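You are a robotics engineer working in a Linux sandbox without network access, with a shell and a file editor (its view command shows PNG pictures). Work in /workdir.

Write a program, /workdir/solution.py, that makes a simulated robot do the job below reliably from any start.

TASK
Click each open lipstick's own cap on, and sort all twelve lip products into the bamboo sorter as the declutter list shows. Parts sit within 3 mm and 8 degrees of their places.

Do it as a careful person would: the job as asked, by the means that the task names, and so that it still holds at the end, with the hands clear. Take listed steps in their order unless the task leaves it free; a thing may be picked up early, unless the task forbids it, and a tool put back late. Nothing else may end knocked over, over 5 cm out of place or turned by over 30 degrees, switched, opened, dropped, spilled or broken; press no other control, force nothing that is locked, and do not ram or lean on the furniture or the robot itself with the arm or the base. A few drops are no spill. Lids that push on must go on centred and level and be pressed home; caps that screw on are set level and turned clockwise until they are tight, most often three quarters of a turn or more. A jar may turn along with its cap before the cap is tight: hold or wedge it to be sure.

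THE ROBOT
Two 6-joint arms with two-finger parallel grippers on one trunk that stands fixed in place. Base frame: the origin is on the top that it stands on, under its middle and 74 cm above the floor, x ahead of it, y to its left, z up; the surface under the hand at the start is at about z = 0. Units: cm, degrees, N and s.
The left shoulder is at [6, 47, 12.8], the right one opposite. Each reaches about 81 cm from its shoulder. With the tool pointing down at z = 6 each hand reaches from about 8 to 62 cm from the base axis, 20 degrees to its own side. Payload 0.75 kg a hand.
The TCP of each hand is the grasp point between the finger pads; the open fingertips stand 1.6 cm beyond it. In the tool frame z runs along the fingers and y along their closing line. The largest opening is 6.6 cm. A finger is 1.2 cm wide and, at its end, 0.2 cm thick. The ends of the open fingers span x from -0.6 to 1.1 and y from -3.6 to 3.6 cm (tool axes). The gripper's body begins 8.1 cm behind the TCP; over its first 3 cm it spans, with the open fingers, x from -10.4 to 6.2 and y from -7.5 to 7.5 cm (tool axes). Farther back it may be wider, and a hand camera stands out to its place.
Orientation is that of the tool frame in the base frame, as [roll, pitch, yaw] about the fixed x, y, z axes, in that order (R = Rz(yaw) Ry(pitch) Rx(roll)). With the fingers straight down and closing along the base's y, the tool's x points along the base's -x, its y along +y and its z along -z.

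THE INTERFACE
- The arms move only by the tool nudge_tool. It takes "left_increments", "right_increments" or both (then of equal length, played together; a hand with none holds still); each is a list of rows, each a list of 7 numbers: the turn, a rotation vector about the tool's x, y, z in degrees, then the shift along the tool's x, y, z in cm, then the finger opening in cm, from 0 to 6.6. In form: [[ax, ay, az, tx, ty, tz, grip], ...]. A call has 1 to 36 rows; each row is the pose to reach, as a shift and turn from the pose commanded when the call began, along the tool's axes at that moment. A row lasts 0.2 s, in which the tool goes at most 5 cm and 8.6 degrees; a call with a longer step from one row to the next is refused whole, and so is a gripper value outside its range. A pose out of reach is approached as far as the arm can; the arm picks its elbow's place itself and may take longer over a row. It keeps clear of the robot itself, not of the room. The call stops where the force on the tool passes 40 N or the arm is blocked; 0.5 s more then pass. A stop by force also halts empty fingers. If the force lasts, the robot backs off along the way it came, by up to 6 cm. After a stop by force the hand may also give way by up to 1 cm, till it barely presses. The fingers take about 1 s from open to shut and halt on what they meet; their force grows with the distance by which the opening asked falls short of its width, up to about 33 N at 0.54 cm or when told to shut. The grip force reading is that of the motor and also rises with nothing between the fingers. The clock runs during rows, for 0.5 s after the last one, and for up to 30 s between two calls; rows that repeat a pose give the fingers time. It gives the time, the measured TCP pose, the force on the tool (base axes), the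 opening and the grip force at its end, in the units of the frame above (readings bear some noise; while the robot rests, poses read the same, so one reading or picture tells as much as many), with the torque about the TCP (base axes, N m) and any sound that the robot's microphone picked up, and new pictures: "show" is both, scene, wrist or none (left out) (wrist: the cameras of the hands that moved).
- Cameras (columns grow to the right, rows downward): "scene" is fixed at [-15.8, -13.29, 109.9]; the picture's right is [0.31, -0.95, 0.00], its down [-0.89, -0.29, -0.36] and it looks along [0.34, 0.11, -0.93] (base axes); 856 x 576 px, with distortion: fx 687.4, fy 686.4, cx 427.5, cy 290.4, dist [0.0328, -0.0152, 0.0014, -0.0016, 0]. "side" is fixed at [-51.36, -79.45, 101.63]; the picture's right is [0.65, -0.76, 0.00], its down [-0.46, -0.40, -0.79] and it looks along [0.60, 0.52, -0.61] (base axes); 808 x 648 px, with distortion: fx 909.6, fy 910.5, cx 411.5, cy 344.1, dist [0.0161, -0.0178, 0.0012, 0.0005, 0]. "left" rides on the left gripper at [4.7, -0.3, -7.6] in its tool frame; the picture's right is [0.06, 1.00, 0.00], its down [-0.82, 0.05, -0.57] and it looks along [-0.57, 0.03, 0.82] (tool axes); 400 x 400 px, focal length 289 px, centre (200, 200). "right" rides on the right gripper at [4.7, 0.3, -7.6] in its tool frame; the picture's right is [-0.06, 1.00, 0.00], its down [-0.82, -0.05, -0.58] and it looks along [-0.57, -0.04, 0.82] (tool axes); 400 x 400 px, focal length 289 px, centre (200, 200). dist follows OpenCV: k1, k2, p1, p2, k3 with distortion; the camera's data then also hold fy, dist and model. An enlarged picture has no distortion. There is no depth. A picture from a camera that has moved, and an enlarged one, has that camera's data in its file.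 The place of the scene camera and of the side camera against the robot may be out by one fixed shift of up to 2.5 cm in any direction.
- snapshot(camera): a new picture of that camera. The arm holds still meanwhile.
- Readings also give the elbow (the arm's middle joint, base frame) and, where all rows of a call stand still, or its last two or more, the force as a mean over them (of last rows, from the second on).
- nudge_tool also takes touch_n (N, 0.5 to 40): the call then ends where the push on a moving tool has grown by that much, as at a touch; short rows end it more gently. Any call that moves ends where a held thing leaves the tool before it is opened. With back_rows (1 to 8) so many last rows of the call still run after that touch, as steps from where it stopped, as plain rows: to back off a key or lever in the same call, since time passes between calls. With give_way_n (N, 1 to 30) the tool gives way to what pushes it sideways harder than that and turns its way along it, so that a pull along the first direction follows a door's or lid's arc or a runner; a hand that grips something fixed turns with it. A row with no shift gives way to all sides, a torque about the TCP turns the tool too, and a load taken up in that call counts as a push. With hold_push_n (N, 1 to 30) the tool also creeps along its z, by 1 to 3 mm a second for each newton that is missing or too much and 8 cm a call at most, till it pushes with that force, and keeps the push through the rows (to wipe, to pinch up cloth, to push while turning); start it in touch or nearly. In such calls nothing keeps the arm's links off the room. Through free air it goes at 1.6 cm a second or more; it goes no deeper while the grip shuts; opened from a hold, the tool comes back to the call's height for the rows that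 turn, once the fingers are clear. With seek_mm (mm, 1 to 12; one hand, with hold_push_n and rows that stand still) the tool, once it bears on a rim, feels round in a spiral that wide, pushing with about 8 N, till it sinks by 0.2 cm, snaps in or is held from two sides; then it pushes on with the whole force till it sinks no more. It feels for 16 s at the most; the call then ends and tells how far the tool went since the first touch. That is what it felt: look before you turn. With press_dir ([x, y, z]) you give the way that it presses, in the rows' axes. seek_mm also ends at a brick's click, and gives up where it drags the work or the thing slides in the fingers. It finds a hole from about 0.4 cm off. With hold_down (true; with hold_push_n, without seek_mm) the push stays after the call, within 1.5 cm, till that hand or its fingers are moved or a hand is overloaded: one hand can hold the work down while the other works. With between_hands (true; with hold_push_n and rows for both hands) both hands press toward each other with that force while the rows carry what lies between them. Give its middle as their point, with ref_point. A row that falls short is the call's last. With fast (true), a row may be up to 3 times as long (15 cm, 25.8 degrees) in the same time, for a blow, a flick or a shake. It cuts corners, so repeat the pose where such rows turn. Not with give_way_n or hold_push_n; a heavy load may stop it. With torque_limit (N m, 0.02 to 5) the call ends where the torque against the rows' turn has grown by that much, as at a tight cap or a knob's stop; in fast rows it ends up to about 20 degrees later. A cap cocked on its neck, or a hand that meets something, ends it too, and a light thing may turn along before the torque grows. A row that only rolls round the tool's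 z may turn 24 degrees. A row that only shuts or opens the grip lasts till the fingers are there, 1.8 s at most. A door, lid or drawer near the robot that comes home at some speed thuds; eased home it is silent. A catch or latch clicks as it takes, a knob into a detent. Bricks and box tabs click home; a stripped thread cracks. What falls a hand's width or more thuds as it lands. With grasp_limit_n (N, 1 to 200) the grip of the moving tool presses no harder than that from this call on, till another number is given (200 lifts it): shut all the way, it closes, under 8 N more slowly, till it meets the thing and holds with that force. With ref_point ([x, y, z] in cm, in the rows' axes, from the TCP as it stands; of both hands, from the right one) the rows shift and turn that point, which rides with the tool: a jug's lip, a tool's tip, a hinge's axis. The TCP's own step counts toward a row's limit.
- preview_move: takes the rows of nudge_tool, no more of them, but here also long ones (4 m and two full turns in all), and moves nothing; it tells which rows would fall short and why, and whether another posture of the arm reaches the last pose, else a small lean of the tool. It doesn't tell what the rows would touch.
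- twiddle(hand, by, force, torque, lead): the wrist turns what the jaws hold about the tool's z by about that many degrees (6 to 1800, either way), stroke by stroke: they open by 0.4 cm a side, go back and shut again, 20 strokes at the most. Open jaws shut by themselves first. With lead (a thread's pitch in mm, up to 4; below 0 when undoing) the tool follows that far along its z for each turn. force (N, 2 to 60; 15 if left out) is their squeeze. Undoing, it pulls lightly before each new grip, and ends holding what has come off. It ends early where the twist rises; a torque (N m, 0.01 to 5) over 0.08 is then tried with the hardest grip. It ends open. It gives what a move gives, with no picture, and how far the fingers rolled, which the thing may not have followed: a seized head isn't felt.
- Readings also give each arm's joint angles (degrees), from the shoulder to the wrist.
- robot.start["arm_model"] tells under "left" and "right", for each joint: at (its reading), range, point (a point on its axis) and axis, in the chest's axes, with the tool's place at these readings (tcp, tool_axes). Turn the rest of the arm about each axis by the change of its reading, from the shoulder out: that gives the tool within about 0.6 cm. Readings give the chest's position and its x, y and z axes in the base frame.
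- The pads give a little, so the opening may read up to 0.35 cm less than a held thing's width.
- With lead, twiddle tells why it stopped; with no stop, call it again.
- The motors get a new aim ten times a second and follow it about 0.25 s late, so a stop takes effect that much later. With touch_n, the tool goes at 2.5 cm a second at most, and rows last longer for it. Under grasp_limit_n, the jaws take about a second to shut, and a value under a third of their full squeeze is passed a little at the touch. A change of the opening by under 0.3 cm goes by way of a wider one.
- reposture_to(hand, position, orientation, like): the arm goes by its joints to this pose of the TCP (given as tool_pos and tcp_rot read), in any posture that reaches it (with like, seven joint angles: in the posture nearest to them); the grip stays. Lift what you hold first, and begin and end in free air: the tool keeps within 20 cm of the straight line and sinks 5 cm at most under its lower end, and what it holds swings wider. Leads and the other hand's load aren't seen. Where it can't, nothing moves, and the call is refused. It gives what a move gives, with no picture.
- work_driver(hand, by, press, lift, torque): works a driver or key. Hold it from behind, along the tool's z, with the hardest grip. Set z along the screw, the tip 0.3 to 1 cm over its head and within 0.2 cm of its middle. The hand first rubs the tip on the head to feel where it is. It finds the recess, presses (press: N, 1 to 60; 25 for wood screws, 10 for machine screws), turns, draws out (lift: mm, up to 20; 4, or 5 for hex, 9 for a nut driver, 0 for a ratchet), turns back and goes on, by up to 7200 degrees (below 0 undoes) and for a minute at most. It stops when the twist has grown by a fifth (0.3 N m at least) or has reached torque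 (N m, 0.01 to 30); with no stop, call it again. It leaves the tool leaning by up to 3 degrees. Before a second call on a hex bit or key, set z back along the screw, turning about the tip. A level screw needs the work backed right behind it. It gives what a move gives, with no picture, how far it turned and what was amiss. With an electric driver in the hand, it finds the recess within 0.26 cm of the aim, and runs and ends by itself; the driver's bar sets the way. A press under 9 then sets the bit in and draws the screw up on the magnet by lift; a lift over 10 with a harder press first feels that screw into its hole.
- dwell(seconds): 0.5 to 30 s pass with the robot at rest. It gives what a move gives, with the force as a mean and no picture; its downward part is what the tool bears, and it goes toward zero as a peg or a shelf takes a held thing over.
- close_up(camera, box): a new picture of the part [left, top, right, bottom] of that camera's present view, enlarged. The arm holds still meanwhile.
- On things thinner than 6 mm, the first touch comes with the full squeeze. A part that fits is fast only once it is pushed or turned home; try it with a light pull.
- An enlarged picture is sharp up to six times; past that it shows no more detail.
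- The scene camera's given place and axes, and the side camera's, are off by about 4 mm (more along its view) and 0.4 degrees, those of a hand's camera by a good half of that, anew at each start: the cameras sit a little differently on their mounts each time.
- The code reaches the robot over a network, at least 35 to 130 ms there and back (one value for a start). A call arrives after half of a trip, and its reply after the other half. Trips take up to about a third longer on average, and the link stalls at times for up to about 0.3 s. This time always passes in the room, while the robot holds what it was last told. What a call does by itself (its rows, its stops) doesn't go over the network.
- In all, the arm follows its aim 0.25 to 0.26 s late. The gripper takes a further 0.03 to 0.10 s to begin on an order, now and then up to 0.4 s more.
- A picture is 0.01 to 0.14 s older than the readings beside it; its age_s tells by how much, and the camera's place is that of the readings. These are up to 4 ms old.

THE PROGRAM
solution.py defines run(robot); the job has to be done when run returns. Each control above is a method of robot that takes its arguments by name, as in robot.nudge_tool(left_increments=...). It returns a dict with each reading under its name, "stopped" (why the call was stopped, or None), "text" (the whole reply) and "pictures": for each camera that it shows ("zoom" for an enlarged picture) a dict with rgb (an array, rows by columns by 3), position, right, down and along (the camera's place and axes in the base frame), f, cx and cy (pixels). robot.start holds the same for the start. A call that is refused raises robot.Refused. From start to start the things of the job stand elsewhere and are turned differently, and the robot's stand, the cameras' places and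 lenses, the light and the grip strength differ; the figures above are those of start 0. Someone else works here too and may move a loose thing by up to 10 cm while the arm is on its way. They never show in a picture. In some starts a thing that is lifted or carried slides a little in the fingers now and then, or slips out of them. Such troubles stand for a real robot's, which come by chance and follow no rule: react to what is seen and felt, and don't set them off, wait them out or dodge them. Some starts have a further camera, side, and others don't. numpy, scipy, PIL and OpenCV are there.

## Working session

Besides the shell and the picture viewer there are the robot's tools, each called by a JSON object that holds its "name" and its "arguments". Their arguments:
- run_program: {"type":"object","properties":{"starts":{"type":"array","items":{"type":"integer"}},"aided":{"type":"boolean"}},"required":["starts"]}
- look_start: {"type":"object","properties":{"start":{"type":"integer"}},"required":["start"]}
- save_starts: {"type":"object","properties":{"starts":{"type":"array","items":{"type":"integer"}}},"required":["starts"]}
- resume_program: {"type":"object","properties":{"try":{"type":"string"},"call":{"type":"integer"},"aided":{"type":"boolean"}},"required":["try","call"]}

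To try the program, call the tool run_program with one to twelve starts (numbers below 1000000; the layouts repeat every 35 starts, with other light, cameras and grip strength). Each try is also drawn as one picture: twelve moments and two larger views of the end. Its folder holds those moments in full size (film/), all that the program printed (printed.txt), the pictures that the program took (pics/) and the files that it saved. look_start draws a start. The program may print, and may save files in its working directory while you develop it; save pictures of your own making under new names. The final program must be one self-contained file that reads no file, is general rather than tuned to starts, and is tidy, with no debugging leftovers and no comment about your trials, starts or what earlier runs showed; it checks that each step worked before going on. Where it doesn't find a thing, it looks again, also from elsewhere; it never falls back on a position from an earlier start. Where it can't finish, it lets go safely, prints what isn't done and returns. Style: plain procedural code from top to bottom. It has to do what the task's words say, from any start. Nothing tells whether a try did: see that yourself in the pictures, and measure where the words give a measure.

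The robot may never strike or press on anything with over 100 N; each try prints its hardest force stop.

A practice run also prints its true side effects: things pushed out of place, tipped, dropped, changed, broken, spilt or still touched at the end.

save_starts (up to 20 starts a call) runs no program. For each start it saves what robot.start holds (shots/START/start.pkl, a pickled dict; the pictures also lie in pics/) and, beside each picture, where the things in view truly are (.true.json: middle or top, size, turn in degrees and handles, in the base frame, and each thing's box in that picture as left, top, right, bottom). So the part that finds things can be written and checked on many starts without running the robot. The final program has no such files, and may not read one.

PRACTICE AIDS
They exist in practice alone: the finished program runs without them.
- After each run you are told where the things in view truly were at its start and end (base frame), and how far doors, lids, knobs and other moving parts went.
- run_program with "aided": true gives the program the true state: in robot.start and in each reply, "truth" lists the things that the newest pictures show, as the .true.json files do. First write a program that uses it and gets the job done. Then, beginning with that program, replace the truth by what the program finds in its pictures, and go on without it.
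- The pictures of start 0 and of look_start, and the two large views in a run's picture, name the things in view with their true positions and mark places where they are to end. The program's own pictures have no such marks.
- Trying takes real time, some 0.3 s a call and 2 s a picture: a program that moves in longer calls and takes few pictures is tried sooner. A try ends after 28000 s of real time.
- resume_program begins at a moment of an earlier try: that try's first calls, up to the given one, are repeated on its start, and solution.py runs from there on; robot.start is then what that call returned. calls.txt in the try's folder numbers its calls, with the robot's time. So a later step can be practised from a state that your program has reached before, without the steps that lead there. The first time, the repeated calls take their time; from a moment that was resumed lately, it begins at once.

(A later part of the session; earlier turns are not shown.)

```bash
cd /workdir; cat src/10_geometry.py src/20_motion.py src/30_vision.py
```

```text
import functools
import itertools

import cv2
import numpy as np
from scipy.optimize import least_squares
from scipy.spatial.transform import Rotation

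# ---------------------------------------------------------------------------
# Geometry and kinematics
# ---------------------------------------------------------------------------

DEG = np.pi / 180
UP = np.array([0.0, 0.0, 1.0])
CORNERS = np.array(list(itertools.product((-1, 1), repeat=3)))
SIDES = ('left', 'right')
SHOULDER = {'left': np.array([6.0, 47.0, 12.8]), 'right': np.array([6.0, -47.0, 12.8])}
UPPER_ARM, UPPER_ARM_BEND, FOREARM, HAND = np.hypot(6, 30), np.arctan2(6, 30), 30.0, 20.0
FLANGE = np.array([[0, 0, 1], [0, 1, 0], [-1, 0, 0.0]])
OPEN = 6.6
inv = np.linalg.inv
norm = np.linalg.norm

W = {}  # all that is known of the robot and the table during a run


def other_side(side):
    return SIDES[side == 'left']


def rx(a):
    return np.array([[1, 0, 0], [0, np.cos(a), -np.sin(a)], [0, np.sin(a), np.cos(a)]])


def ry(a):
    return np.array([[np.cos(a), 0, np.sin(a)], [0, 1, 0], [-np.sin(a), 0, np.cos(a)]])


def rz(a):
    return np.array([[np.cos(a), -np.sin(a), 0], [np.sin(a), np.cos(a), 0], [0, 0, 1]])


def unit(v):
    return v / (norm(v, axis=-1, keepdims=True) + 1e-12)


def azimuth(v):
    return np.arctan2(v[1], v[0]) / DEG


def pose(turn, place):
    T = np.eye(4)
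    T[:3, :3], T[:3, 3] = turn, place
    return T


def flat(x, y, yaw, z=0.0):
    return pose(rz(yaw * DEG), [x, y, z])


def twist(x):
    """Pose from a rotation vector in degrees and a shift."""
    return pose(cv2.Rodrigues(np.asarray(x[:3], float) * DEG)[0], x[3:6])


def untwist(T):
    return np.r_[Rotation.from_matrix(T[:3, :3]).as_rotvec(degrees=True), T[:3, 3]]


def shifted(T, shift):
    return pose(T[:3, :3], T[:3, 3] + shift)


def carry(T, points):
    return np.asarray(points) @ T[:3, :3].T + T[:3, 3]


def tool_pose(place, heading, tilt):
    """Fingers down, leaning by tilt toward the heading; the hand camera looks that way too."""
    return pose(rz(heading * DEG) @ ry(-tilt * DEG) @ np.diag([-1.0, 1, -1]), place)


def arm_points(side, q):
    """Elbow, wrist and the forearm's axes."""
    upper = rz(q[0]) @ ry(q[1])
    elbow = SHOULDER[side] + upper @ [6, 0, 30]
    fore = upper @ ry(q[2] - np.pi / 2)
    return elbow, elbow + FOREARM * fore[:, 0], fore


def forward(side, q):
    _, wrist, fore = arm_points(side, q)
    turn = fore @ rx(q[3]) @ ry(q[4]) @ rx(q[5])
    return pose(turn @ FLANGE, wrist + HAND * turn[:, 0])


def inverse(side, T):
    """Joint angles, elbow up and wrist unflipped; a stretched arm if T is too far away."""
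    turn = T[:3, :3] @ FLANGE.T
    wrist = T[:3, 3] - HAND * turn[:, 0] - SHOULDER[side]
    waist, radius, span = np.arctan2(wrist[1], wrist[0]), np.hypot(*wrist[:2]), norm(wrist)
    cosine = (span ** 2 + UPPER_ARM ** 2 - FOREARM ** 2) / (2 * span * UPPER_ARM)
    upper = np.arctan2(wrist[2], radius) + np.arccos(min(cosine, 1))
    fore = np.arctan2(wrist[2] - UPPER_ARM * np.sin(upper), radius - UPPER_ARM * np.cos(upper))
    shoulder = np.pi / 2 - upper - UPPER_ARM_BEND
    M = (rz(waist) @ ry(-fore)).T @ turn
    return np.array([waist, shoulder, np.pi / 2 - shoulder - fore, np.arctan2(M[1, 0], -M[2, 0]),
                     np.arccos(np.clip(M[0, 0], -1, 1)), np.arctan2(M[0, 1], M[0, 2])])


def gravity_load(q):
    """The weight's moment about each joint, in units of about its largest value."""
    elbow = (ry(q[1]) @ [6, 0, 30])[0]
    fore = ry(q[1] + q[2] - np.pi / 2)
    rolled = fore @ rx(q[3])
    hand = (rolled @ ry(q[4]))[:, 0]
    moment = np.array([-hand[1], hand[0], 0])
    outer = 1.35 * FOREARM * fore[0, 0] + 8 * hand[0]
    return np.array([0, (2.1 * elbow + outer) / 70, outer / 40, moment @ fore[:, 0], moment @ rolled[:, 1], 0])


def joint_error(q, calibration):
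    """True joint angles less the ones read: zero offsets and bending under weight."""
    return (calibration[:6] + calibration[6:12] * gravity_load(q)) * DEG


def foot_error(side, calibration):
    """How the arm's foot is tilted and shifted against the table."""
    foot = flat(*SHOULDER[side][:2], 0)
    return foot @ twist([*calibration[21:], 0, *calibration[18:21]]) @ inv(foot)


def true_pose(side, read, calibration=None):
    q = inverse(side, read)
    calibration = W['calibration'][side] if calibration is None else calibration
    return foot_error(side, calibration) @ forward(side, q + joint_error(q, calibration)) @ inv(forward(side, q)) @ read


def joints_for(side, T):
    """The joint readings at which the tool truly is at T."""
    q = inverse(side, inv(foot_error(side, W['calibration'][side])) @ T)
    return q - joint_error(q, W['calibration'][side])


# ---------------------------------------------------------------------------
# Moving
# ---------------------------------------------------------------------------

class Setback(Exception):
    """A step did not work out."""


def call(name, **arguments):
    """Calls the robot and keeps the readings of its reply."""
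    reply = remember(getattr(W['robot'], name)(**arguments))
    W['clicks'] += any(sound in str(reply.get('heard')) for sound in ('snap', 'click'))
    return reply


def remember(reply):
    for side in SIDES:
        if side + '_tool_pos' in reply:
            turn = Rotation.from_euler('xyz', reply[side + '_tcp_rot'], degrees=True).as_matrix()
            W['read'][side] = pose(turn, reply[side + '_tool_pos'])
            W['width'][side] = reply[side + '_gripper_width']
    return reply


def tool(side):
    return true_pose(side, W['read'][side])


def joints(side):
    return inverse(side, W['read'][side])


def sag(q):
    """How far the joints hang below their command."""
    return (gravity_load(q) * [0, 0.72, 0, 0.5, 0.5, 0] + [0, 0, 0.05, 0, 0, 0]) * DEG


def friction(q):
    """How far the joints trail behind their command."""
    return np.array([0.17, 0.1 + 0.6 * abs(gravity_load(q)[1]), 0.45, 0.2, 0.3, 0.3]) * DEG


def downward(side, q):
    """The way that each joint turns as the tool goes down; the waist, which does not turn, counts as going left."""
    return np.r_[1, np.where(inverse(side, shifted(forward(side, q), -UP)) >= q, 1, -1)[1:]]


def play(side, aims, step=4.5, hold=1, **options):
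    """Commands the tool through these poses, as the arm reads them, and returns the last reply."""
    path, last = [], W['aim'][side]
    for aim in aims:
        change = untwist(inv(last) @ aim)
        count = int(np.ceil(max(norm(change[:3]) / 7.5, norm(change[3:]) / step, 1e-6)))
        path += [last @ twist(change * (i + 1) / count) for i in range(count)]
        last = aim
    path += [last] * hold
    for first in range(0, len(path), 36):
        part = path[first:first + 36]
        rows = [[*untwist(inv(W['aim'][side]) @ T).tolist(), W['opening'][side]] for T in part]
        reply = call('nudge_tool', **{side + '_increments': rows}, **options)
        W['aim'][side] = part[-1]
        behind = untwist(inv(W['read'][side]) @ part[-1])
        if reply['stopped']:
            W['aim'].update(W['read'])
            raise Setback(reply['stopped'])
        if norm(behind[:3]) > 7 or norm(behind[3:]) > 4.5:
            anchor(side)
            raise Setback(f'the {side} arm did not follow')
    return reply


def anchor(side):
    """Makes the commanded pose known, by ordering the arm to stay where it is."""
    q = joints(side)
    aim = forward(side, q - sag(q))
    angles = Rotation.from_matrix(aim[:3, :3]).as_euler('xyz', degrees=True)
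    try:
        call('reposture_to', hand=side, position=aim[:3, 3].tolist(), orientation=angles.tolist())
    except W['robot'].Refused:
        aim = W['read'][side]
    W['aim'][side] = aim


def set_opening(side, opening, **options):
    W['opening'][side] = float(np.clip(opening, 0, OPEN))
    return play(side, [W['aim'][side]], **options)


def straight(start, end, step=1.5):
    """Poses along a straight line, without the first."""
    change = untwist(inv(start) @ end)
    count = int(np.ceil(max(norm(change[:3]) / 5, norm(change[3:]) / step, 1e-6)))
    return [start @ twist(change * (i + 1) / count) for i in range(count)]


def joint_path(side, stations):
    """Joint readings, one to a row, that lead the tool from where it is through these true poses."""
    path = [joints(side)]
    for T in stations:
        start, change = path[-1], joints_for(side, T) - path[-1]
        count = int(np.ceil(max((np.abs(change) / DEG / [3, 3, 4, 6, 6, 6.5]).max(), 1e-6)))
        path += [start + change * (i + 1) / count for i in range(count)]


def swing(side, stations):
    """Goes through true tool poses, with the command leading by the joints' sag and friction."""
    path = joint_path(side, stations)
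    lead = inverse(side, W['aim'][side]) - path[0]
    direction, aims = np.clip((lead + sag(path[0])) / friction(path[0]), -1, 1), []
    for last, q in zip(path, path[1:]):
        direction = np.clip(direction + (q - last) / (0.08 * DEG), -1, 1)
        aims.append(forward(side, q - sag(q) + friction(q) * direction))
    return play(side, aims)


def lift(side, height):
    swing(side, [within_reach(side, T) for T in straight(tool(side), shifted(tool(side), height * UP), 0.8)])


def offset_from(side, point, goal):
    """From a point that rides on the tool to its goal."""
    return goal - carry(tool(side), point)


def sink(side, point, goal, depth):
    """One step down, which also leans back toward the goal if the point has drifted."""
    aside = offset_from(side, point, goal) * [1, 1, 0]
    shift = unit(aside) * np.clip(0.7 * (norm(aside) - 0.08), 0, 0.15) - depth * UP
    return play(side, [shifted(W['aim'][side], shift)], step=0.6, hold=0)


def close_in(side, point, goal, tolerance):
    """Brings a point that rides on the tool to the goal. Tells whether it got within about the tolerance.

    The joints stick when they reverse. So every try backs off and comes in from above along the same
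    line, without turning the tool, which leaves them all ready to go on straight down.
    """
    q = joints(side)
    run_up = arm_points(side, q - downward(side, q) * (2 * friction(q) + 0.35 * DEG))[1] - arm_points(side, q)[1]
    for attempt in range(7):
        offset = offset_from(side, point, goal)
        if attempt and norm(offset[:2]) < tolerance * (1 + 0.15 * (attempt - 1)) and abs(offset[2]) < 0.25:
            return True
        aim = shifted(W['aim'][side], offset * (1 if norm(offset) > 0.2 else 0.7))
        play(side, [shifted(aim, share * run_up) for share in (1, 0.9, 0.45, 0.17, 0.05, 0)], hold=0)
    return norm(offset_from(side, point, goal)[:2]) < 0.25


# ---------------------------------------------------------------------------
# Pictures and the fitting of outlines to them
# ---------------------------------------------------------------------------

def given_pose(picture):
    axes = np.c_[picture['right'], picture['down'], picture['along']]
    return pose(Rotation.from_matrix(axes).as_matrix(), picture['position'])


def make_view(rgb, camera_pose, f, cx, cy):
    """A pinhole picture. 'log' is its logarithm, in which shade is only an offset."""
    return {'rgb': rgb, 'log': np.log(rgb.astype(np.float32) + 6), 'pose': camera_pose, 'f': f,
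            'centre': np.array([cx - 0.5, cy - 0.5]), 'hidden': np.zeros(rgb.shape[:2], bool),
            'scale': f * max(-camera_pose[2, 2], 0.3) / camera_pose[2, 3]}  # about so many pixels per cm on the table


def project(view, points):
    local = (points - view['pose'][:3, 3]) @ view['pose'][:3, :3]
    return view['f'] * local[..., :2] / np.maximum(local[..., 2:], 0.1) + view['centre']


def sight_line(view, pixel):
    xy = (np.asarray(pixel) - view['centre']) / view['f']
    return np.concatenate([xy, np.ones_like(xy[..., :1])], -1) @ view['pose'][:3, :3].T


def at_height(view, pixel, z):
    line = sight_line(view, pixel)
    return view['pose'][:3, 3] + line * (z - view['pose'][2, 3]) / line[..., 2:]


def pixels_per_cm(view, point):
    return view['f'] / max((point - view['pose'][:3, 3]) @ view['pose'][:3, 2], 1.0)


def sample(image, pixels):
    """Bilinear lookup, zero outside of the image; the last axis holds the channels."""
    count = pixels.size // 2
    padded = np.zeros((count // 1024 + 1, 1024, 2), np.float32)
    padded.reshape(-1, 2)[:count] = pixels.reshape(-1, 2)
    values = cv2.remap(image, padded, None, cv2.INTER_LINEAR)
    values = values.reshape(padded.size // 2, -1)
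    return values[:count].reshape(*pixels.shape[:-1], values.shape[1])


def in_sight(view, pixels):
    height, width = view['hidden'].shape
    column = np.clip(pixels[..., 0], 0, width - 1).astype(int)
    row = np.clip(pixels[..., 1], 0, height - 1).astype(int)
    return ((pixels > 2) & (pixels < [width - 3, height - 3])).all(-1) & ~view['hidden'][row, column]


def paint(image, pixels, value):
    cv2.fillConvexPoly(image, cv2.convexHull(np.clip(pixels, -9000, 9000).astype(np.int32)), value)


def gradients(view):
    if 'gradients' not in view:
        smooth = cv2.GaussianBlur(view['log'], (0, 0), 0.9)
        view['gradients'] = [cv2.Sobel(smooth, cv2.CV_32F, dx, 1 - dx, scale=1 / 8) for dx in (1, 0)]
    return view['gradients']


def edge_field(view, blur):
    """Edge directions as doubled angles, with a strength that saturates, spread over blur pixels."""
    gx, gy = gradients(view)
    field = np.dstack([(gx * gx - gy * gy).sum(2), (2 * gx * gy).sum(2)])
    field /= norm(field, axis=2, keepdims=True) + 0.035 ** 2
    field[view['hidden']] = 0
    return cv2.GaussianBlur(field, (0, 0), blur) * max(1.0, 0.7 * blur)


def drawn(view, outline):
    """Pixels and unit normals of an outline, given as rows of a point and its tangent."""
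    pixels = project(view, outline[..., :3])
    along = unit(project(view, outline[..., :3] + 0.01 * outline[..., 3:6]) - pixels)
    return pixels, np.stack([along[..., 1], -along[..., 0]], -1)


def edge_support(field, pixels, normals):
    seen = sample(field, pixels)
    nx, ny = normals[..., 0], normals[..., 1]
    return seen[..., 0] * (nx * nx - ny * ny) + seen[..., 1] * 2 * nx * ny


def slide_onto_edges(view, outline, span):
    """The shift across the line of sight, of up to span, that brings the outline onto the most edges."""
    scale = pixels_per_cm(view, outline[:, :3].mean(0))
    blur = max(1.5, span * scale / 16)
    steps = np.arange(-16, 17) * span / 16
    shifts = np.stack(np.meshgrid(steps, steps), -1).reshape(-1, 2)
    pixels, normals = drawn(view, outline[::1 + len(outline) // 250])
    support = edge_support(edge_field(view, blur), pixels + scale * shifts[:, None], normals).mean(1)
    return view['pose'][:3, :2] @ shifts[(support * (1 - 0.15 * (norm(shifts, axis=1) / span) ** 2)).argmax()]


def fit_edges(view, draw, spread, reaches):
    """Moves the outline draw(x) onto the nearest edges, from x = 0 with a prior of that spread.

    Returns x, the share of the visible outline that lies on an edge, the number of visible
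    points and the information matrix of x.
    """
    gx, gy = gradients(view)
    x, prior = np.zeros(len(spread)), np.diag(1 / np.asarray(spread, float) ** 2)
    for reach in reaches:
        pixels, normals = draw(x)
        seen = in_sight(view, pixels)
        if seen.sum() < 8:
            return x, 0.0, 0, prior
        pixels, normals = pixels[seen], normals[seen]
        slope = np.stack([((draw(x + 1e-3 * step)[0][seen] - pixels) * normals).sum(1) * 1e3
                          for step in np.eye(len(x))], 1)
        steps = np.linspace(-reach, reach, 33)
        probes = pixels[:, None] + steps[:, None] * normals[:, None]
        dx, dy, nx, ny = sample(gx, probes), sample(gy, probes), normals[:, None, :1], normals[:, None, 1:]
        across = norm(dx * nx + dy * ny, axis=2) - 0.7 * norm(dx * ny - dy * nx, axis=2)
        across *= in_sight(view, probes)
        peaks = np.zeros_like(across)
        peaks[:, 1:-1] = across[:, 1:-1] * (across[:, 1:-1] >= np.maximum(across[:, :-2], across[:, 2:]))
        best = (np.sqrt(np.maximum(peaks, 0)) * np.exp(-(steps / reach) ** 2)).argmax(1)
        offset, strength = steps[best], np.clip(peaks[np.arange(len(best)), best] / 0.04, 0, 1)
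        change = np.zeros(len(x))
        for scale in (1.0, 0.5, 0.3, 0.25, 0.25):
            weight = strength / (1 + ((offset - slope @ change) / (scale * reach)) ** 2)
            information = slope.T @ (weight[:, None] * slope) + prior
            change = np.linalg.solve(information, slope.T @ (weight * offset) - prior @ x)
        x = x + change
    on_edge = (np.abs(offset - slope @ change) < 0.5 * reaches[-1]) & (strength > 0.3)
    return x, on_edge.mean(), len(offset), information


def circle(centre, radius, count):
    angle = np.linspace(0, 2 * np.pi, count, endpoint=False)
    c, s, zero = np.cos(angle), np.sin(angle), np.zeros(count)
    return np.c_[centre + radius * np.c_[c, s, zero], -s, c, zero]


def segment(a, b, step):
    a, b = np.asarray(a, float), np.asarray(b, float)
    count = max(2, int(norm(b - a) / step))
    return np.c_[a + np.outer((np.arange(count) + 0.5) / count, b - a), np.tile(unit(b - a), (count, 1))]


def rectangle(centre, half_x, half_y, step):
    corners = np.asarray(centre) + np.array([[1, -1, 0], [1, 1, 0], [-1, 1, 0], [-1, -1, 0]]) * [half_x, half_y, 0]
    return np.vstack([segment(corners[i - 1], corners[i], step) for i in range(4)])


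def placed(T, outline):
    return np.c_[carry(T, outline[:, :3]), outline[:, 3:6] @ T[:3, :3].T]
```

```bash
cd /workdir; cat src/40_fixtures.py src/45_shapes.py src/50_calibration.py
```

```text
# ---------------------------------------------------------------------------
# The sorter, the rack, the tray and the list
# ---------------------------------------------------------------------------

SORTER_TOP, RACK_TOP, RACK_FLOOR, TRAY_RIM, TRAY_FLOOR = 3.0, 2.2, 0.7, 1.4, 0.4
FOOTPRINT = {'sorter': (8.2, 19.5), 'rack': (7.5, 9.0), 'tray': (8.9, 9.9)}  # half sizes
TABLE = np.array([[-2, -1.3], [39, 59]])  # its middle and half size, from the sorter
SECTION_NAMES = ('KEEP', 'MAYBE', 'GIVE AWAY')
PRODUCT_NAMES = {'slim': 'slim lipstick', 'wide': 'wide lipstick', 'pot': 'balm pot', 'gloss': 'gloss'}
SECTIONS = (12.8, 0.0, -12.8)  # along the sorter's y
HOLLOW_FLOOR = {'slim': 0.8, 'wide': 0.8, 'pot': 2.1, 'gloss': 2.35}
HOLLOWS = {'slim': (5.6, 3.0), 'wide': (5.6, -3.0), 'pot': (0.7, 0.0), 'gloss': (-3.8, 0.0)}
MOUTH = {'slim': 0.82, 'wide': 1.12, 'pot': 1.97}
RACK_HOLES = [((u, v), 'slim' if size == 's' else 'wide')
              for u, row in ((5.2, 'swsw'), (0, 'wssw'), (-5.2, 'swws'))
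              for v, size in zip((6.9, 2.3, -2.3, -6.9), row)]
SHEET = pose(ry(-60 * DEG), [0, 0, 0])  # x up the sheet, y to its left, from the middle of its foot
SHEET_CORNERS = CORNERS * [15.1, 21.2, 0] + [14.85, 0, 0]
COLUMNS = (13.7, 0.0, -13.7)
ICONS = {'slim': (20.8, 4.05, (0.7, 0.25)), 'wide': (15.3, 4.05, (0.6, 0.5)),  # a coloured patch: up, left, half size
         'pot': (9.45, 4.05, (0.3, 1.0)), 'gloss': (3.65, 4.9, (0.25, 0.7))}


def sorter_outline(step):
    parts = [rectangle([0, 0, SORTER_TOP], 8.2, 19.5, 2 * step)]
    for middle in SECTIONS:
        for kind, radius in MOUTH.items():
            u, v = HOLLOWS[kind]
            parts.append(circle([u, middle + v, SORTER_TOP], radius, int(10 * radius / step)))
        parts.append(rectangle([HOLLOWS['gloss'][0], middle, SORTER_TOP], 1.0, 4.8, step))
        parts.append(rectangle([-6.68, middle, SORTER_TOP], 1.09, 5.92, step))
    for v in (6.5, 6.3, -6.3, -6.5):
        parts.append(segment([8, v, SORTER_TOP], [-8, v, SORTER_TOP], step))
    return np.vstack(parts)


def rack_outline(step):
    holes = [circle([u, v, RACK_TOP], MOUTH[kind], int(10 * MOUTH[kind] / step)) for (u, v), kind in RACK_HOLES]
    return np.vstack(holes + [rectangle([0, 0, RACK_TOP], 7.5, 9.0, step)])


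def tray_outline(step):
    return rectangle([0, 0, TRAY_RIM], 8.9, 9.9, step / 2)


def list_outline(step):
    parts = [rectangle([14.85, 0, 0], 14.85, 21, step)]
    for middle in COLUMNS:
        parts += [rectangle([13.3, middle, 0], 12.6, 6.5, step),
                  segment([22.7, middle - 6.5, 0], [22.7, middle + 6.5, 0], step),
                  rectangle([19.7, middle + 4.05, 0], 2.35, 0.55, step / 2),
                  rectangle([14.3, middle + 4.05, 0], 2.1, 0.87, step / 2),
                  rectangle([9.4, middle + 4.05, 0], 0.72, 1.55, step / 2),
                  rectangle([3.65, middle + 4.05, 0], 0.6, 2.2, step / 2)]
    return placed(SHEET, np.vstack(parts))


def base_plate_outline(eye):
    """The outer edges of the arms' octagonal base plates, as seen from the eye."""
    parts = []
    for side, angle in itertools.product(SIDES, range(-135, 136, 45)):
        out, along = rz(angle * DEG)[:, 0], rz(angle * DEG)[:, 1]
        middle = SHOULDER[side] * [1, 1, 0] + 10.2 * out
        middle[2] = 0 if (eye - middle) @ out > 0 else 0.85
        parts.append(segment(middle - 3.8 * along, middle + 3.8 * along, 0.4))
    return np.vstack(parts)


FIXTURES = {  # outline, and the stretch of x, y and yaw in which to search
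    'sorter': (sorter_outline, (18, 48), (-14, 18), (-30, 30)),
    'rack': (rack_outline, (20, 50), (20, 52), (-180, 180)),
    'tray': (tray_outline, (18, 52), (-46, -14), (-90, 90)),
    'list': (list_outline, (34, 62), (-18, 16), (-24, 24)),
}


def search_fixture(view, name):
    """The fixture's pose on the table, and the share of its outline that the picture bears out."""
    outline, xs, ys, yaws = FIXTURES[name]
    grid = np.stack(np.meshgrid(np.arange(*xs, 0.5), np.arange(*ys, 0.5), 0), -1).reshape(-1, 1, 3)
    middle = grid.mean((0, 1))
    scale = pixels_per_cm(view, middle)
    field, coarse, found = edge_field(view, 0.25 * scale), outline(2.0), []
    camera = view['pose'][:3, :3]
    local_grid = (grid @ camera).astype(np.float32)
    for yaw in np.arange(*yaws, 3.0 if name == 'rack' else 2.0):
        turned = placed(flat(0, 0, yaw), coarse)
        normals = drawn(view, placed(pose(np.eye(3), middle), turned))[1].astype(np.float32)
        local = local_grid + ((turned[:, :3] - view['pose'][:3, 3]) @ camera).astype(np.float32)
        pixels = np.stack([local[..., i] / local[..., 2] * float(view['f']) + float(view['centre'][i])
                           for i in (0, 1)], -1)
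        scores = edge_support(field, pixels, normals).mean(1)
        found.append((scores.max(), *grid[scores.argmax(), 0, :2], yaw))
    fits = [fit_fixture(view, name, flat(*start[1:]), 0.6 * scale) for start in sorted(found)[-4:]]
    return max(fits, key=lambda fit: fit[1])


def fit_fixture(view, name, start, reach):
    outline = FIXTURES[name][0](0.5)

    def moved(x):
        return start @ flat(*x)

    x, share, count, _ = fit_edges(view, lambda x: drawn(view, placed(moved(x), outline)), [2, 2, 5],
                                   np.geomspace(max(reach, 2.5), 2.5, 5))
    return moved(x), share * min(1, count / (0.5 * len(outline)))


def fit_camera(view, outline, spread, reach):
    """The camera's pose from a known outline, with the share on edges, count and information."""
    def draw(x):
        return drawn(dict(view, pose=view['pose'] @ twist(x)), outline)

    x, share, count, information = fit_edges(view, draw, spread, np.geomspace(reach, 2, 6))
    return view['pose'] @ twist(x), share, count, information


# ---------------------------------------------------------------------------
# The shapes of the things
# ---------------------------------------------------------------------------

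# Round things from the foot up: height, radius, and whether the stretch above has the thing's colour.
PROFILES = {
    'open slim': [(0, 0.695, 1), (4.22, 0.695, 0), (4.4, 0.695, 0), (4.4, 0.52, 0),
                  (7.38, 0.52, 0), (7.38, 0.47, 1), (8.03, 0.27, 1)],
    'open wide': [(0, 0.985, 1), (3.17, 0.985, 0), (3.35, 0.985, 0), (3.35, 0.765, 0),
                  (6.0, 0.765, 0), (6.0, 0.72, 1), (6.55, 0.45, 1)],
    'slim cap': [(0, 0.695, 1), (4.13, 0.695, 1)],
    'wide cap': [(0, 0.99, 1), (3.72, 0.99, 1)],
    'slim': [(0, 0.695, 1), (4.25, 0.695, 0), (4.55, 0.695, 1), (8.7, 0.695, 1)],
    'wide': [(0, 0.985, 1), (3.25, 0.985, 0), (3.55, 0.99, 1), (7.3, 0.99, 1)],
    'pot': [(0, 1.815, 0), (1.15, 1.815, 1), (2.22, 1.81, 1)],
}
GLOSS = np.array([4.56, 0.82, 0.82])  # half of its size; it lies along x, cap first
HEIGHT = {'open slim': 8.3, 'open wide': 6.8, 'slim cap': 4.2, 'wide cap': 3.8,
          'slim': 8.8, 'wide': 7.4, 'pot': 2.4, 'gloss': 1.7}
MARK = {'slim cap': 0.35, 'wide cap': 0.35, 'slim': 4.83, 'wide': 3.25}  # the height of a line that tells the ends apart
CAP_SEAT = {'open slim': 4.58, 'open wide': 3.6}


def radius(shape):
    return GLOSS[1] if shape == 'gloss' else PROFILES[shape][0][1]


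def middle(shape, T):
    return carry(T, UP * HEIGHT[shape] / 2)


def bounds(shape, T, margin=0.0):
    """The corners of a box round the thing."""
    half = np.array([GLOSS[0] if shape == 'gloss' else radius(shape), radius(shape), HEIGHT[shape] / 2])
    return carry(T, CORNERS * (half + margin) + UP * half[2])


def overshoot(*excesses):
    """The signed distance from a box or cylinder, given how far points exceed each of its limits."""
    outside = np.sqrt(sum(np.maximum(excess, 0) ** 2 for excess in excesses))
    return outside + np.minimum(functools.reduce(np.maximum, excesses), 0)


def box_distance(points, half):
    return overshoot(*(np.abs(points[..., i]) - half[i] for i in range(3)))


def distance(shape, points):
    """From points in the thing's frame to its surface; below zero inside."""
    if shape == 'gloss':
        return box_distance(points - UP * GLOSS[2], GLOSS)
    heights, radii, _ = zip(*PROFILES[shape])
    x, y, z = np.moveaxis(points, -1, 0)
    return overshoot(np.sqrt(x * x + y * y) - np.interp(z, heights, radii), np.abs(z - heights[-1] / 2) - heights[-1] / 2)


def round_edges(profile, eye, step):
    parts = [circle([0, 0, z], r, int(6.3 * r / step) + 4) for z, r, _ in profile]
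    for (z0, r0, _), (z1, r1, _) in zip(profile, profile[1:]):
        cosine = (r0 + (r1 - r0) / max(z1 - z0, 1e-6) * (eye[2] - z0)) / norm(eye[:2])
        if z1 - z0 > 0.3 and abs(cosine) < 0.98:
            for sign in (1, -1):
                out = rz(azimuth(eye) * DEG + sign * np.arccos(cosine))[:, 0]
                parts.append(segment(r0 * out + z0 * UP, r1 * out + z1 * UP, step))
    return np.vstack(parts)


def gloss_edges(step):
    corners = CORNERS * GLOSS + UP * GLOSS[2]
    joint = corners[4:] * [0, 1, 1] + [1.25, 0, 0]
    return np.vstack([segment(a, b, step if a[0] == b[0] else 2 * step) for group in (corners, joint)
                      for a, b in itertools.combinations(group, 2) if (a != b).sum() == 1])


def outline_of(shape, T, eye, step):
    """The edges of a thing at T that the eye sees, less those that are sunk in a hollow."""
    local_eye = carry(inv(T), eye)
    edges = gloss_edges(step) if shape == 'gloss' else round_edges(PROFILES[shape], local_eye, step)
    rays = edges[:, None, :3] + unit(local_eye - edges[:, None, :3]) * np.geomspace(0.08, 10, 24)[:, None]
    edges = edges[distance(shape, rays).min(1) > -0.012]
    if shape == 'gloss':  # the liquid shows through its clear body
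        edges = np.vstack([edges, rectangle([-1.62, 0, 1.48], 2.65, 0.67, 1.5 * step)])
    edges = placed(T, edges)
    return edges[edges[:, 2] > ground(T[:3, 3]) - 0.3] if sunk(T) else edges


def patches_of(shape, T, eye):
    """Points that the eye should see in the thing's colour, and points on or round it that it should not."""
    centre, local_eye = UP * HEIGHT[shape] / 2, carry(inv(T), eye)
    size = norm(bounds(shape, np.eye(4))[0] - centre) + 0.6
    across = np.linalg.svd((centre - local_eye)[None])[2][1:]
    steps = np.arange(-size, size, 0.33)
    plane = centre + np.stack(np.meshgrid(steps, steps), -1).reshape(-1, 2) @ across
    plane = plane[distance(shape, plane[:, None] + unit(plane - local_eye)[:, None] * steps[::3, None]).min(1) < 0.8]
    rays = plane[:, None] + unit(plane - local_eye)[:, None] * np.arange(-size, size, 0.2)[:, None]
    gaps = distance(shape, rays)
    least, each = gaps.min(1), np.arange(len(rays))
    points = rays[each, np.where(least < 0, (gaps < 0).argmax(1), gaps.argmin(1))]
    profile = PROFILES.get(shape, [(0, 0, 1)])
    stretch = np.maximum(np.searchsorted([ring[0] for ring in profile], points[:, 2]) - 1, 0)
    coloured = np.array([ring[2] for ring in profile], bool)[stretch]
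    points = carry(T, points)
    shown = points[:, 2] > (ground(T[:3, 3]) if sunk(T) else -9)
    inside = shown & (least < -0.1)
    return points[inside & coloured], points[inside & ~coloured | shown & (least > 0.15) & (least < 0.5)]


def ground(points):
    """The height of the table, or of the fixture that stands there."""
    height = np.zeros(np.shape(points)[:-1])
    for name, top in (('tray', TRAY_FLOOR), ('rack', RACK_TOP), ('sorter', SORTER_TOP)):
        over = (np.abs(carry(inv(W[name]), points)[..., :2]) < FOOTPRINT[name]).all(-1)
        height = np.where(over, top, height)
    return height


def sunk(T):
    return upright(T) and T[2, 3] < ground(T[:3, 3]) - 0.45


def upright(T):
    return T[2, 2] > 0.8


# ---------------------------------------------------------------------------
# Cameras and their calibration
# ---------------------------------------------------------------------------

CALIBRATION_SPREAD = np.array([1.5, 1.5, 1.5, 2.5, 2.5, 1.5,  # joint offsets
                               0.01, 0.7, 0.7, 0.5, 0.7, 0.01,  # bending
                               0.25, 0.25, 0.25, 0.2, 0.2, 0.2,  # the camera on its mount
                               0.2, 0.2, 0.03, 0.5, 0.5])  # the foot's shift and tilt


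def camera_on_tool(side, calibration=None):
    return W['mount'][side] @ twist((W['calibration'][side] if calibration is None else calibration)[12:18])


def hand_view(side, around=None):
    """A picture from the hand's camera, enlarged to the given points if there are any."""
    if around is None:
        picture = call('snapshot', camera=side)['pictures'][side]
    else:
        pixels = project({'pose': tool(side) @ camera_on_tool(side), **W['lens'][side]}, np.asarray(around)).clip(0, 400)
        size = np.clip(np.ptp(pixels, axis=0).max(), 67, 400)
        corner = np.clip((pixels.min(0) + pixels.max(0) - size) / 2, 0, 400 - size)
        picture = call('close_up', camera=side, box=[int(v) for v in (*corner, *(corner + size))])['pictures']['zoom']
    W['read'][side] = given_pose(picture) @ inv(W['mount'][side])
    view = make_view(picture['rgb'], tool(side) @ camera_on_tool(side), picture['f'], picture['cx'], picture['cy'])
    view.update(camera=side, read=W['read'][side], tool=tool(side))
    if around is not None:
        view['scale'] = pixels_per_cm(view, np.mean(around, 0))
    for sign, (near, far) in itertools.product((1, -1), ((1.65, -1), (-1, -4.5))):
        finger = np.vstack([finger_section(z, W['width'][side]) for z in (near, far)]) * [1, sign, 1]
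        hide(view, carry(view['tool'], finger))
    return view


def hide(view, points):
    """Marks the part of the picture that a body with these corners covers."""
    paint(view['hidden'].view(np.uint8), project(view, points), 1)


def scene_view(around=None, detail=34):
    """A picture from the scene camera. Round given points it is pieced together at detail pixels per cm."""
    lens = {'pose': W['scene_pose'], **W['lens']['scene']}
    size = lens['size']
    if around is None:
        picture = call('close_up', camera='scene', box=[0, 0, *size.tolist()])['pictures']['zoom']
        return dict(make_view(picture['rgb'], lens['pose'], picture['f'], picture['cx'], picture['cy']), camera='scene')
    pixels = np.clip(project(lens, np.asarray(around, float)), 0, size)
    low, high = pixels.min(0), pixels.max(0)
    zoom = np.clip(detail / pixels_per_cm(lens, np.mean(around, 0)), 1, 6)
    counts = np.maximum(1, np.ceil((high - low) * zoom / size - 0.15)).astype(int)
    cell = (high - low) / counts
    f, centre = lens['f'] * zoom, (lens['centre'] - low) * zoom
    rgb = np.zeros((*np.ceil((high - low) * zoom).astype(int)[::-1], 3), np.uint8)
    covered = np.zeros(rgb.shape[:2], bool)
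    for index in itertools.product(*map(range, counts)):
        box = np.clip([low + cell * index - 5, low + cell * (np.array(index) + 1) + 5], 0, size)
        picture = call('close_up', camera='scene', box=box.round().astype(int).ravel().tolist())['pictures']['zoom']
        k = f / picture['f']
        affine = np.c_[k * np.eye(2), centre - 0.5 - k * (np.array([picture['cx'], picture['cy']]) - 0.5)]
        inside = cv2.warpAffine(np.full(picture['rgb'].shape[:2], 255, np.uint8), affine, rgb.shape[1::-1]) == 255
        rgb[inside] = cv2.warpAffine(picture['rgb'], affine, rgb.shape[1::-1], flags=cv2.INTER_CUBIC,
                                     borderMode=cv2.BORDER_REPLICATE)[inside]
        covered |= inside
    return dict(make_view(rgb, lens['pose'], f, *centre), camera='scene', hidden=~covered)


def place_scene_camera(view, sorter):
    """Fits the scene camera to the base plates and the sorter together; returns the poses of camera and sorter."""
    plates, outline = base_plate_outline(view['pose'][:3, 3]), sorter_outline(0.5)
    scale = pixels_per_cm(view, sorter[:3, 3])
    steps = np.arange(-3.5, 3.6, 0.25)
    shifts = np.stack(np.meshgrid(steps, steps, 0), -1).reshape(-1, 1, 3)
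    support = edge_support(edge_field(view, 0.2 * scale), project(view, plates[:, :3] - shifts), drawn(view, plates)[1])
    shift = shifts[support.mean(1).argmax(), 0]
    camera, sorter = shifted(view['pose'], shift), shifted(sorter, shift)

    def draw(x):
        return drawn(dict(view, pose=camera @ twist(x[:6])), np.vstack([plates, placed(sorter @ flat(*x[6:]), outline)]))

    x = fit_edges(view, draw, [0.4] * 3 + [2] * 6, np.geomspace(max(0.9 * scale, 3), 2, 8))[0]
    return camera @ twist(x[:6]), sorter @ flat(*x[6:])


def find_hand_camera(view, outline, span):
    """Searches turns of the camera of up to span degrees for the outline, then fits its pose."""
    field, sparse = edge_field(view, 2.5), outline[::3]
    angles = np.arange(-span, span + 0.1, 0.7)
    turns = Rotation.from_rotvec([[a, b, 0] for a in angles for b in angles], degrees=True).as_matrix()
    found = []
    for roll, nearer in itertools.product(np.linspace(-span, span, 7) * 0.6, np.linspace(-span, span, 3) / 8):
        camera = view['pose'] @ twist([0, 0, roll, 0, 0, nearer])
        pixels, normals = drawn(dict(view, pose=camera), sparse)
        near = (np.abs(pixels - 200) < 260).all(1)
        local = carry(inv(camera), sparse[near, :3]) @ turns
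        pixels = view['f'] * local[..., :2] / local[..., 2:] + view['centre']
        scores = edge_support(field, pixels, normals[near]).sum(1)
        found.append((scores.max(), camera @ pose(turns[scores.argmax()], 0)))
    starts = sorted(found, key=lambda item: item[0])[-2:]
    gradients(view)
    fits = [fit_camera(dict(view, pose=start), outline, [5, 5, 5, 3, 3, 3], 7) for _, start in starts]
    return max(fits, key=lambda fit: fit[1] * fit[2])


def finger_outline(opening):
    """The fingers' edges that stand out against the table, in the tool's frame."""
    tip, corner = np.array([-0.14, opening / 2, 1.6]), np.array([0.83, opening / 2, 1.6])
    edges = np.vstack([segment(tip, corner, 0.04), segment(tip, tip + [-1.31, 0.36, -3.6], 0.1),
                       segment(corner + [0, 0.2, 0], corner + [0.53, 1.33, -2.6], 0.1)])
    return np.vstack([edges, edges * [1, -1, 1, 1, -1, 1]])


def add_sighting(side, read, camera, information):
    """Notes where a hand's camera was found: in the room at these readings or, without any, on the tool."""
    noise = inv(information) + np.diag([0.15, 0.15, 0.1, 0.04, 0.04, 0.04]) ** 2
    W['sightings'][side].append((read, camera, np.linalg.cholesky(inv(noise)).T))

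    def residuals(calibration):
        out = [calibration / CALIBRATION_SPREAD]
        for read, camera, weight in W['sightings'][side]:
            carrier = np.eye(4) if read is None else true_pose(side, read, calibration)
            out.append(weight @ untwist(inv(camera) @ carrier @ camera_on_tool(side, calibration)))
        return np.concatenate(out)

    W['calibration'][side] = least_squares(residuals, W['calibration'][side], loss='soft_l1', f_scale=2.5, max_nfev=6).x


def sight_fingers(view):
    side, outline = view['camera'], finger_outline(W['width'][view['camera']])
    view = dict(view, pose=camera_on_tool(side), hidden=np.zeros_like(view['hidden']))
    view['pose'] = shifted(view['pose'], -slide_onto_edges(view, outline, 0.6))
    camera, share, _, information = fit_camera(view, outline, [0.4, 0.4, 0.4, 0.3, 0.3, 0.3], 8)
    if share > 0.5:
        add_sighting(side, None, camera, information / 4)


def sight_fixture(view, name, span):
    """Adds what a hand's picture shows of a fixture to the calibration. Tells whether it was found."""
    camera, share, count, information = find_hand_camera(view, placed(W[name], FIXTURES[name][0](0.4)), span)
    found = share > 0.55 and count > 120
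    if found:
        add_sighting(view['camera'], view['read'], camera, information / (1 if name == 'sorter' else 4))
    return found
```

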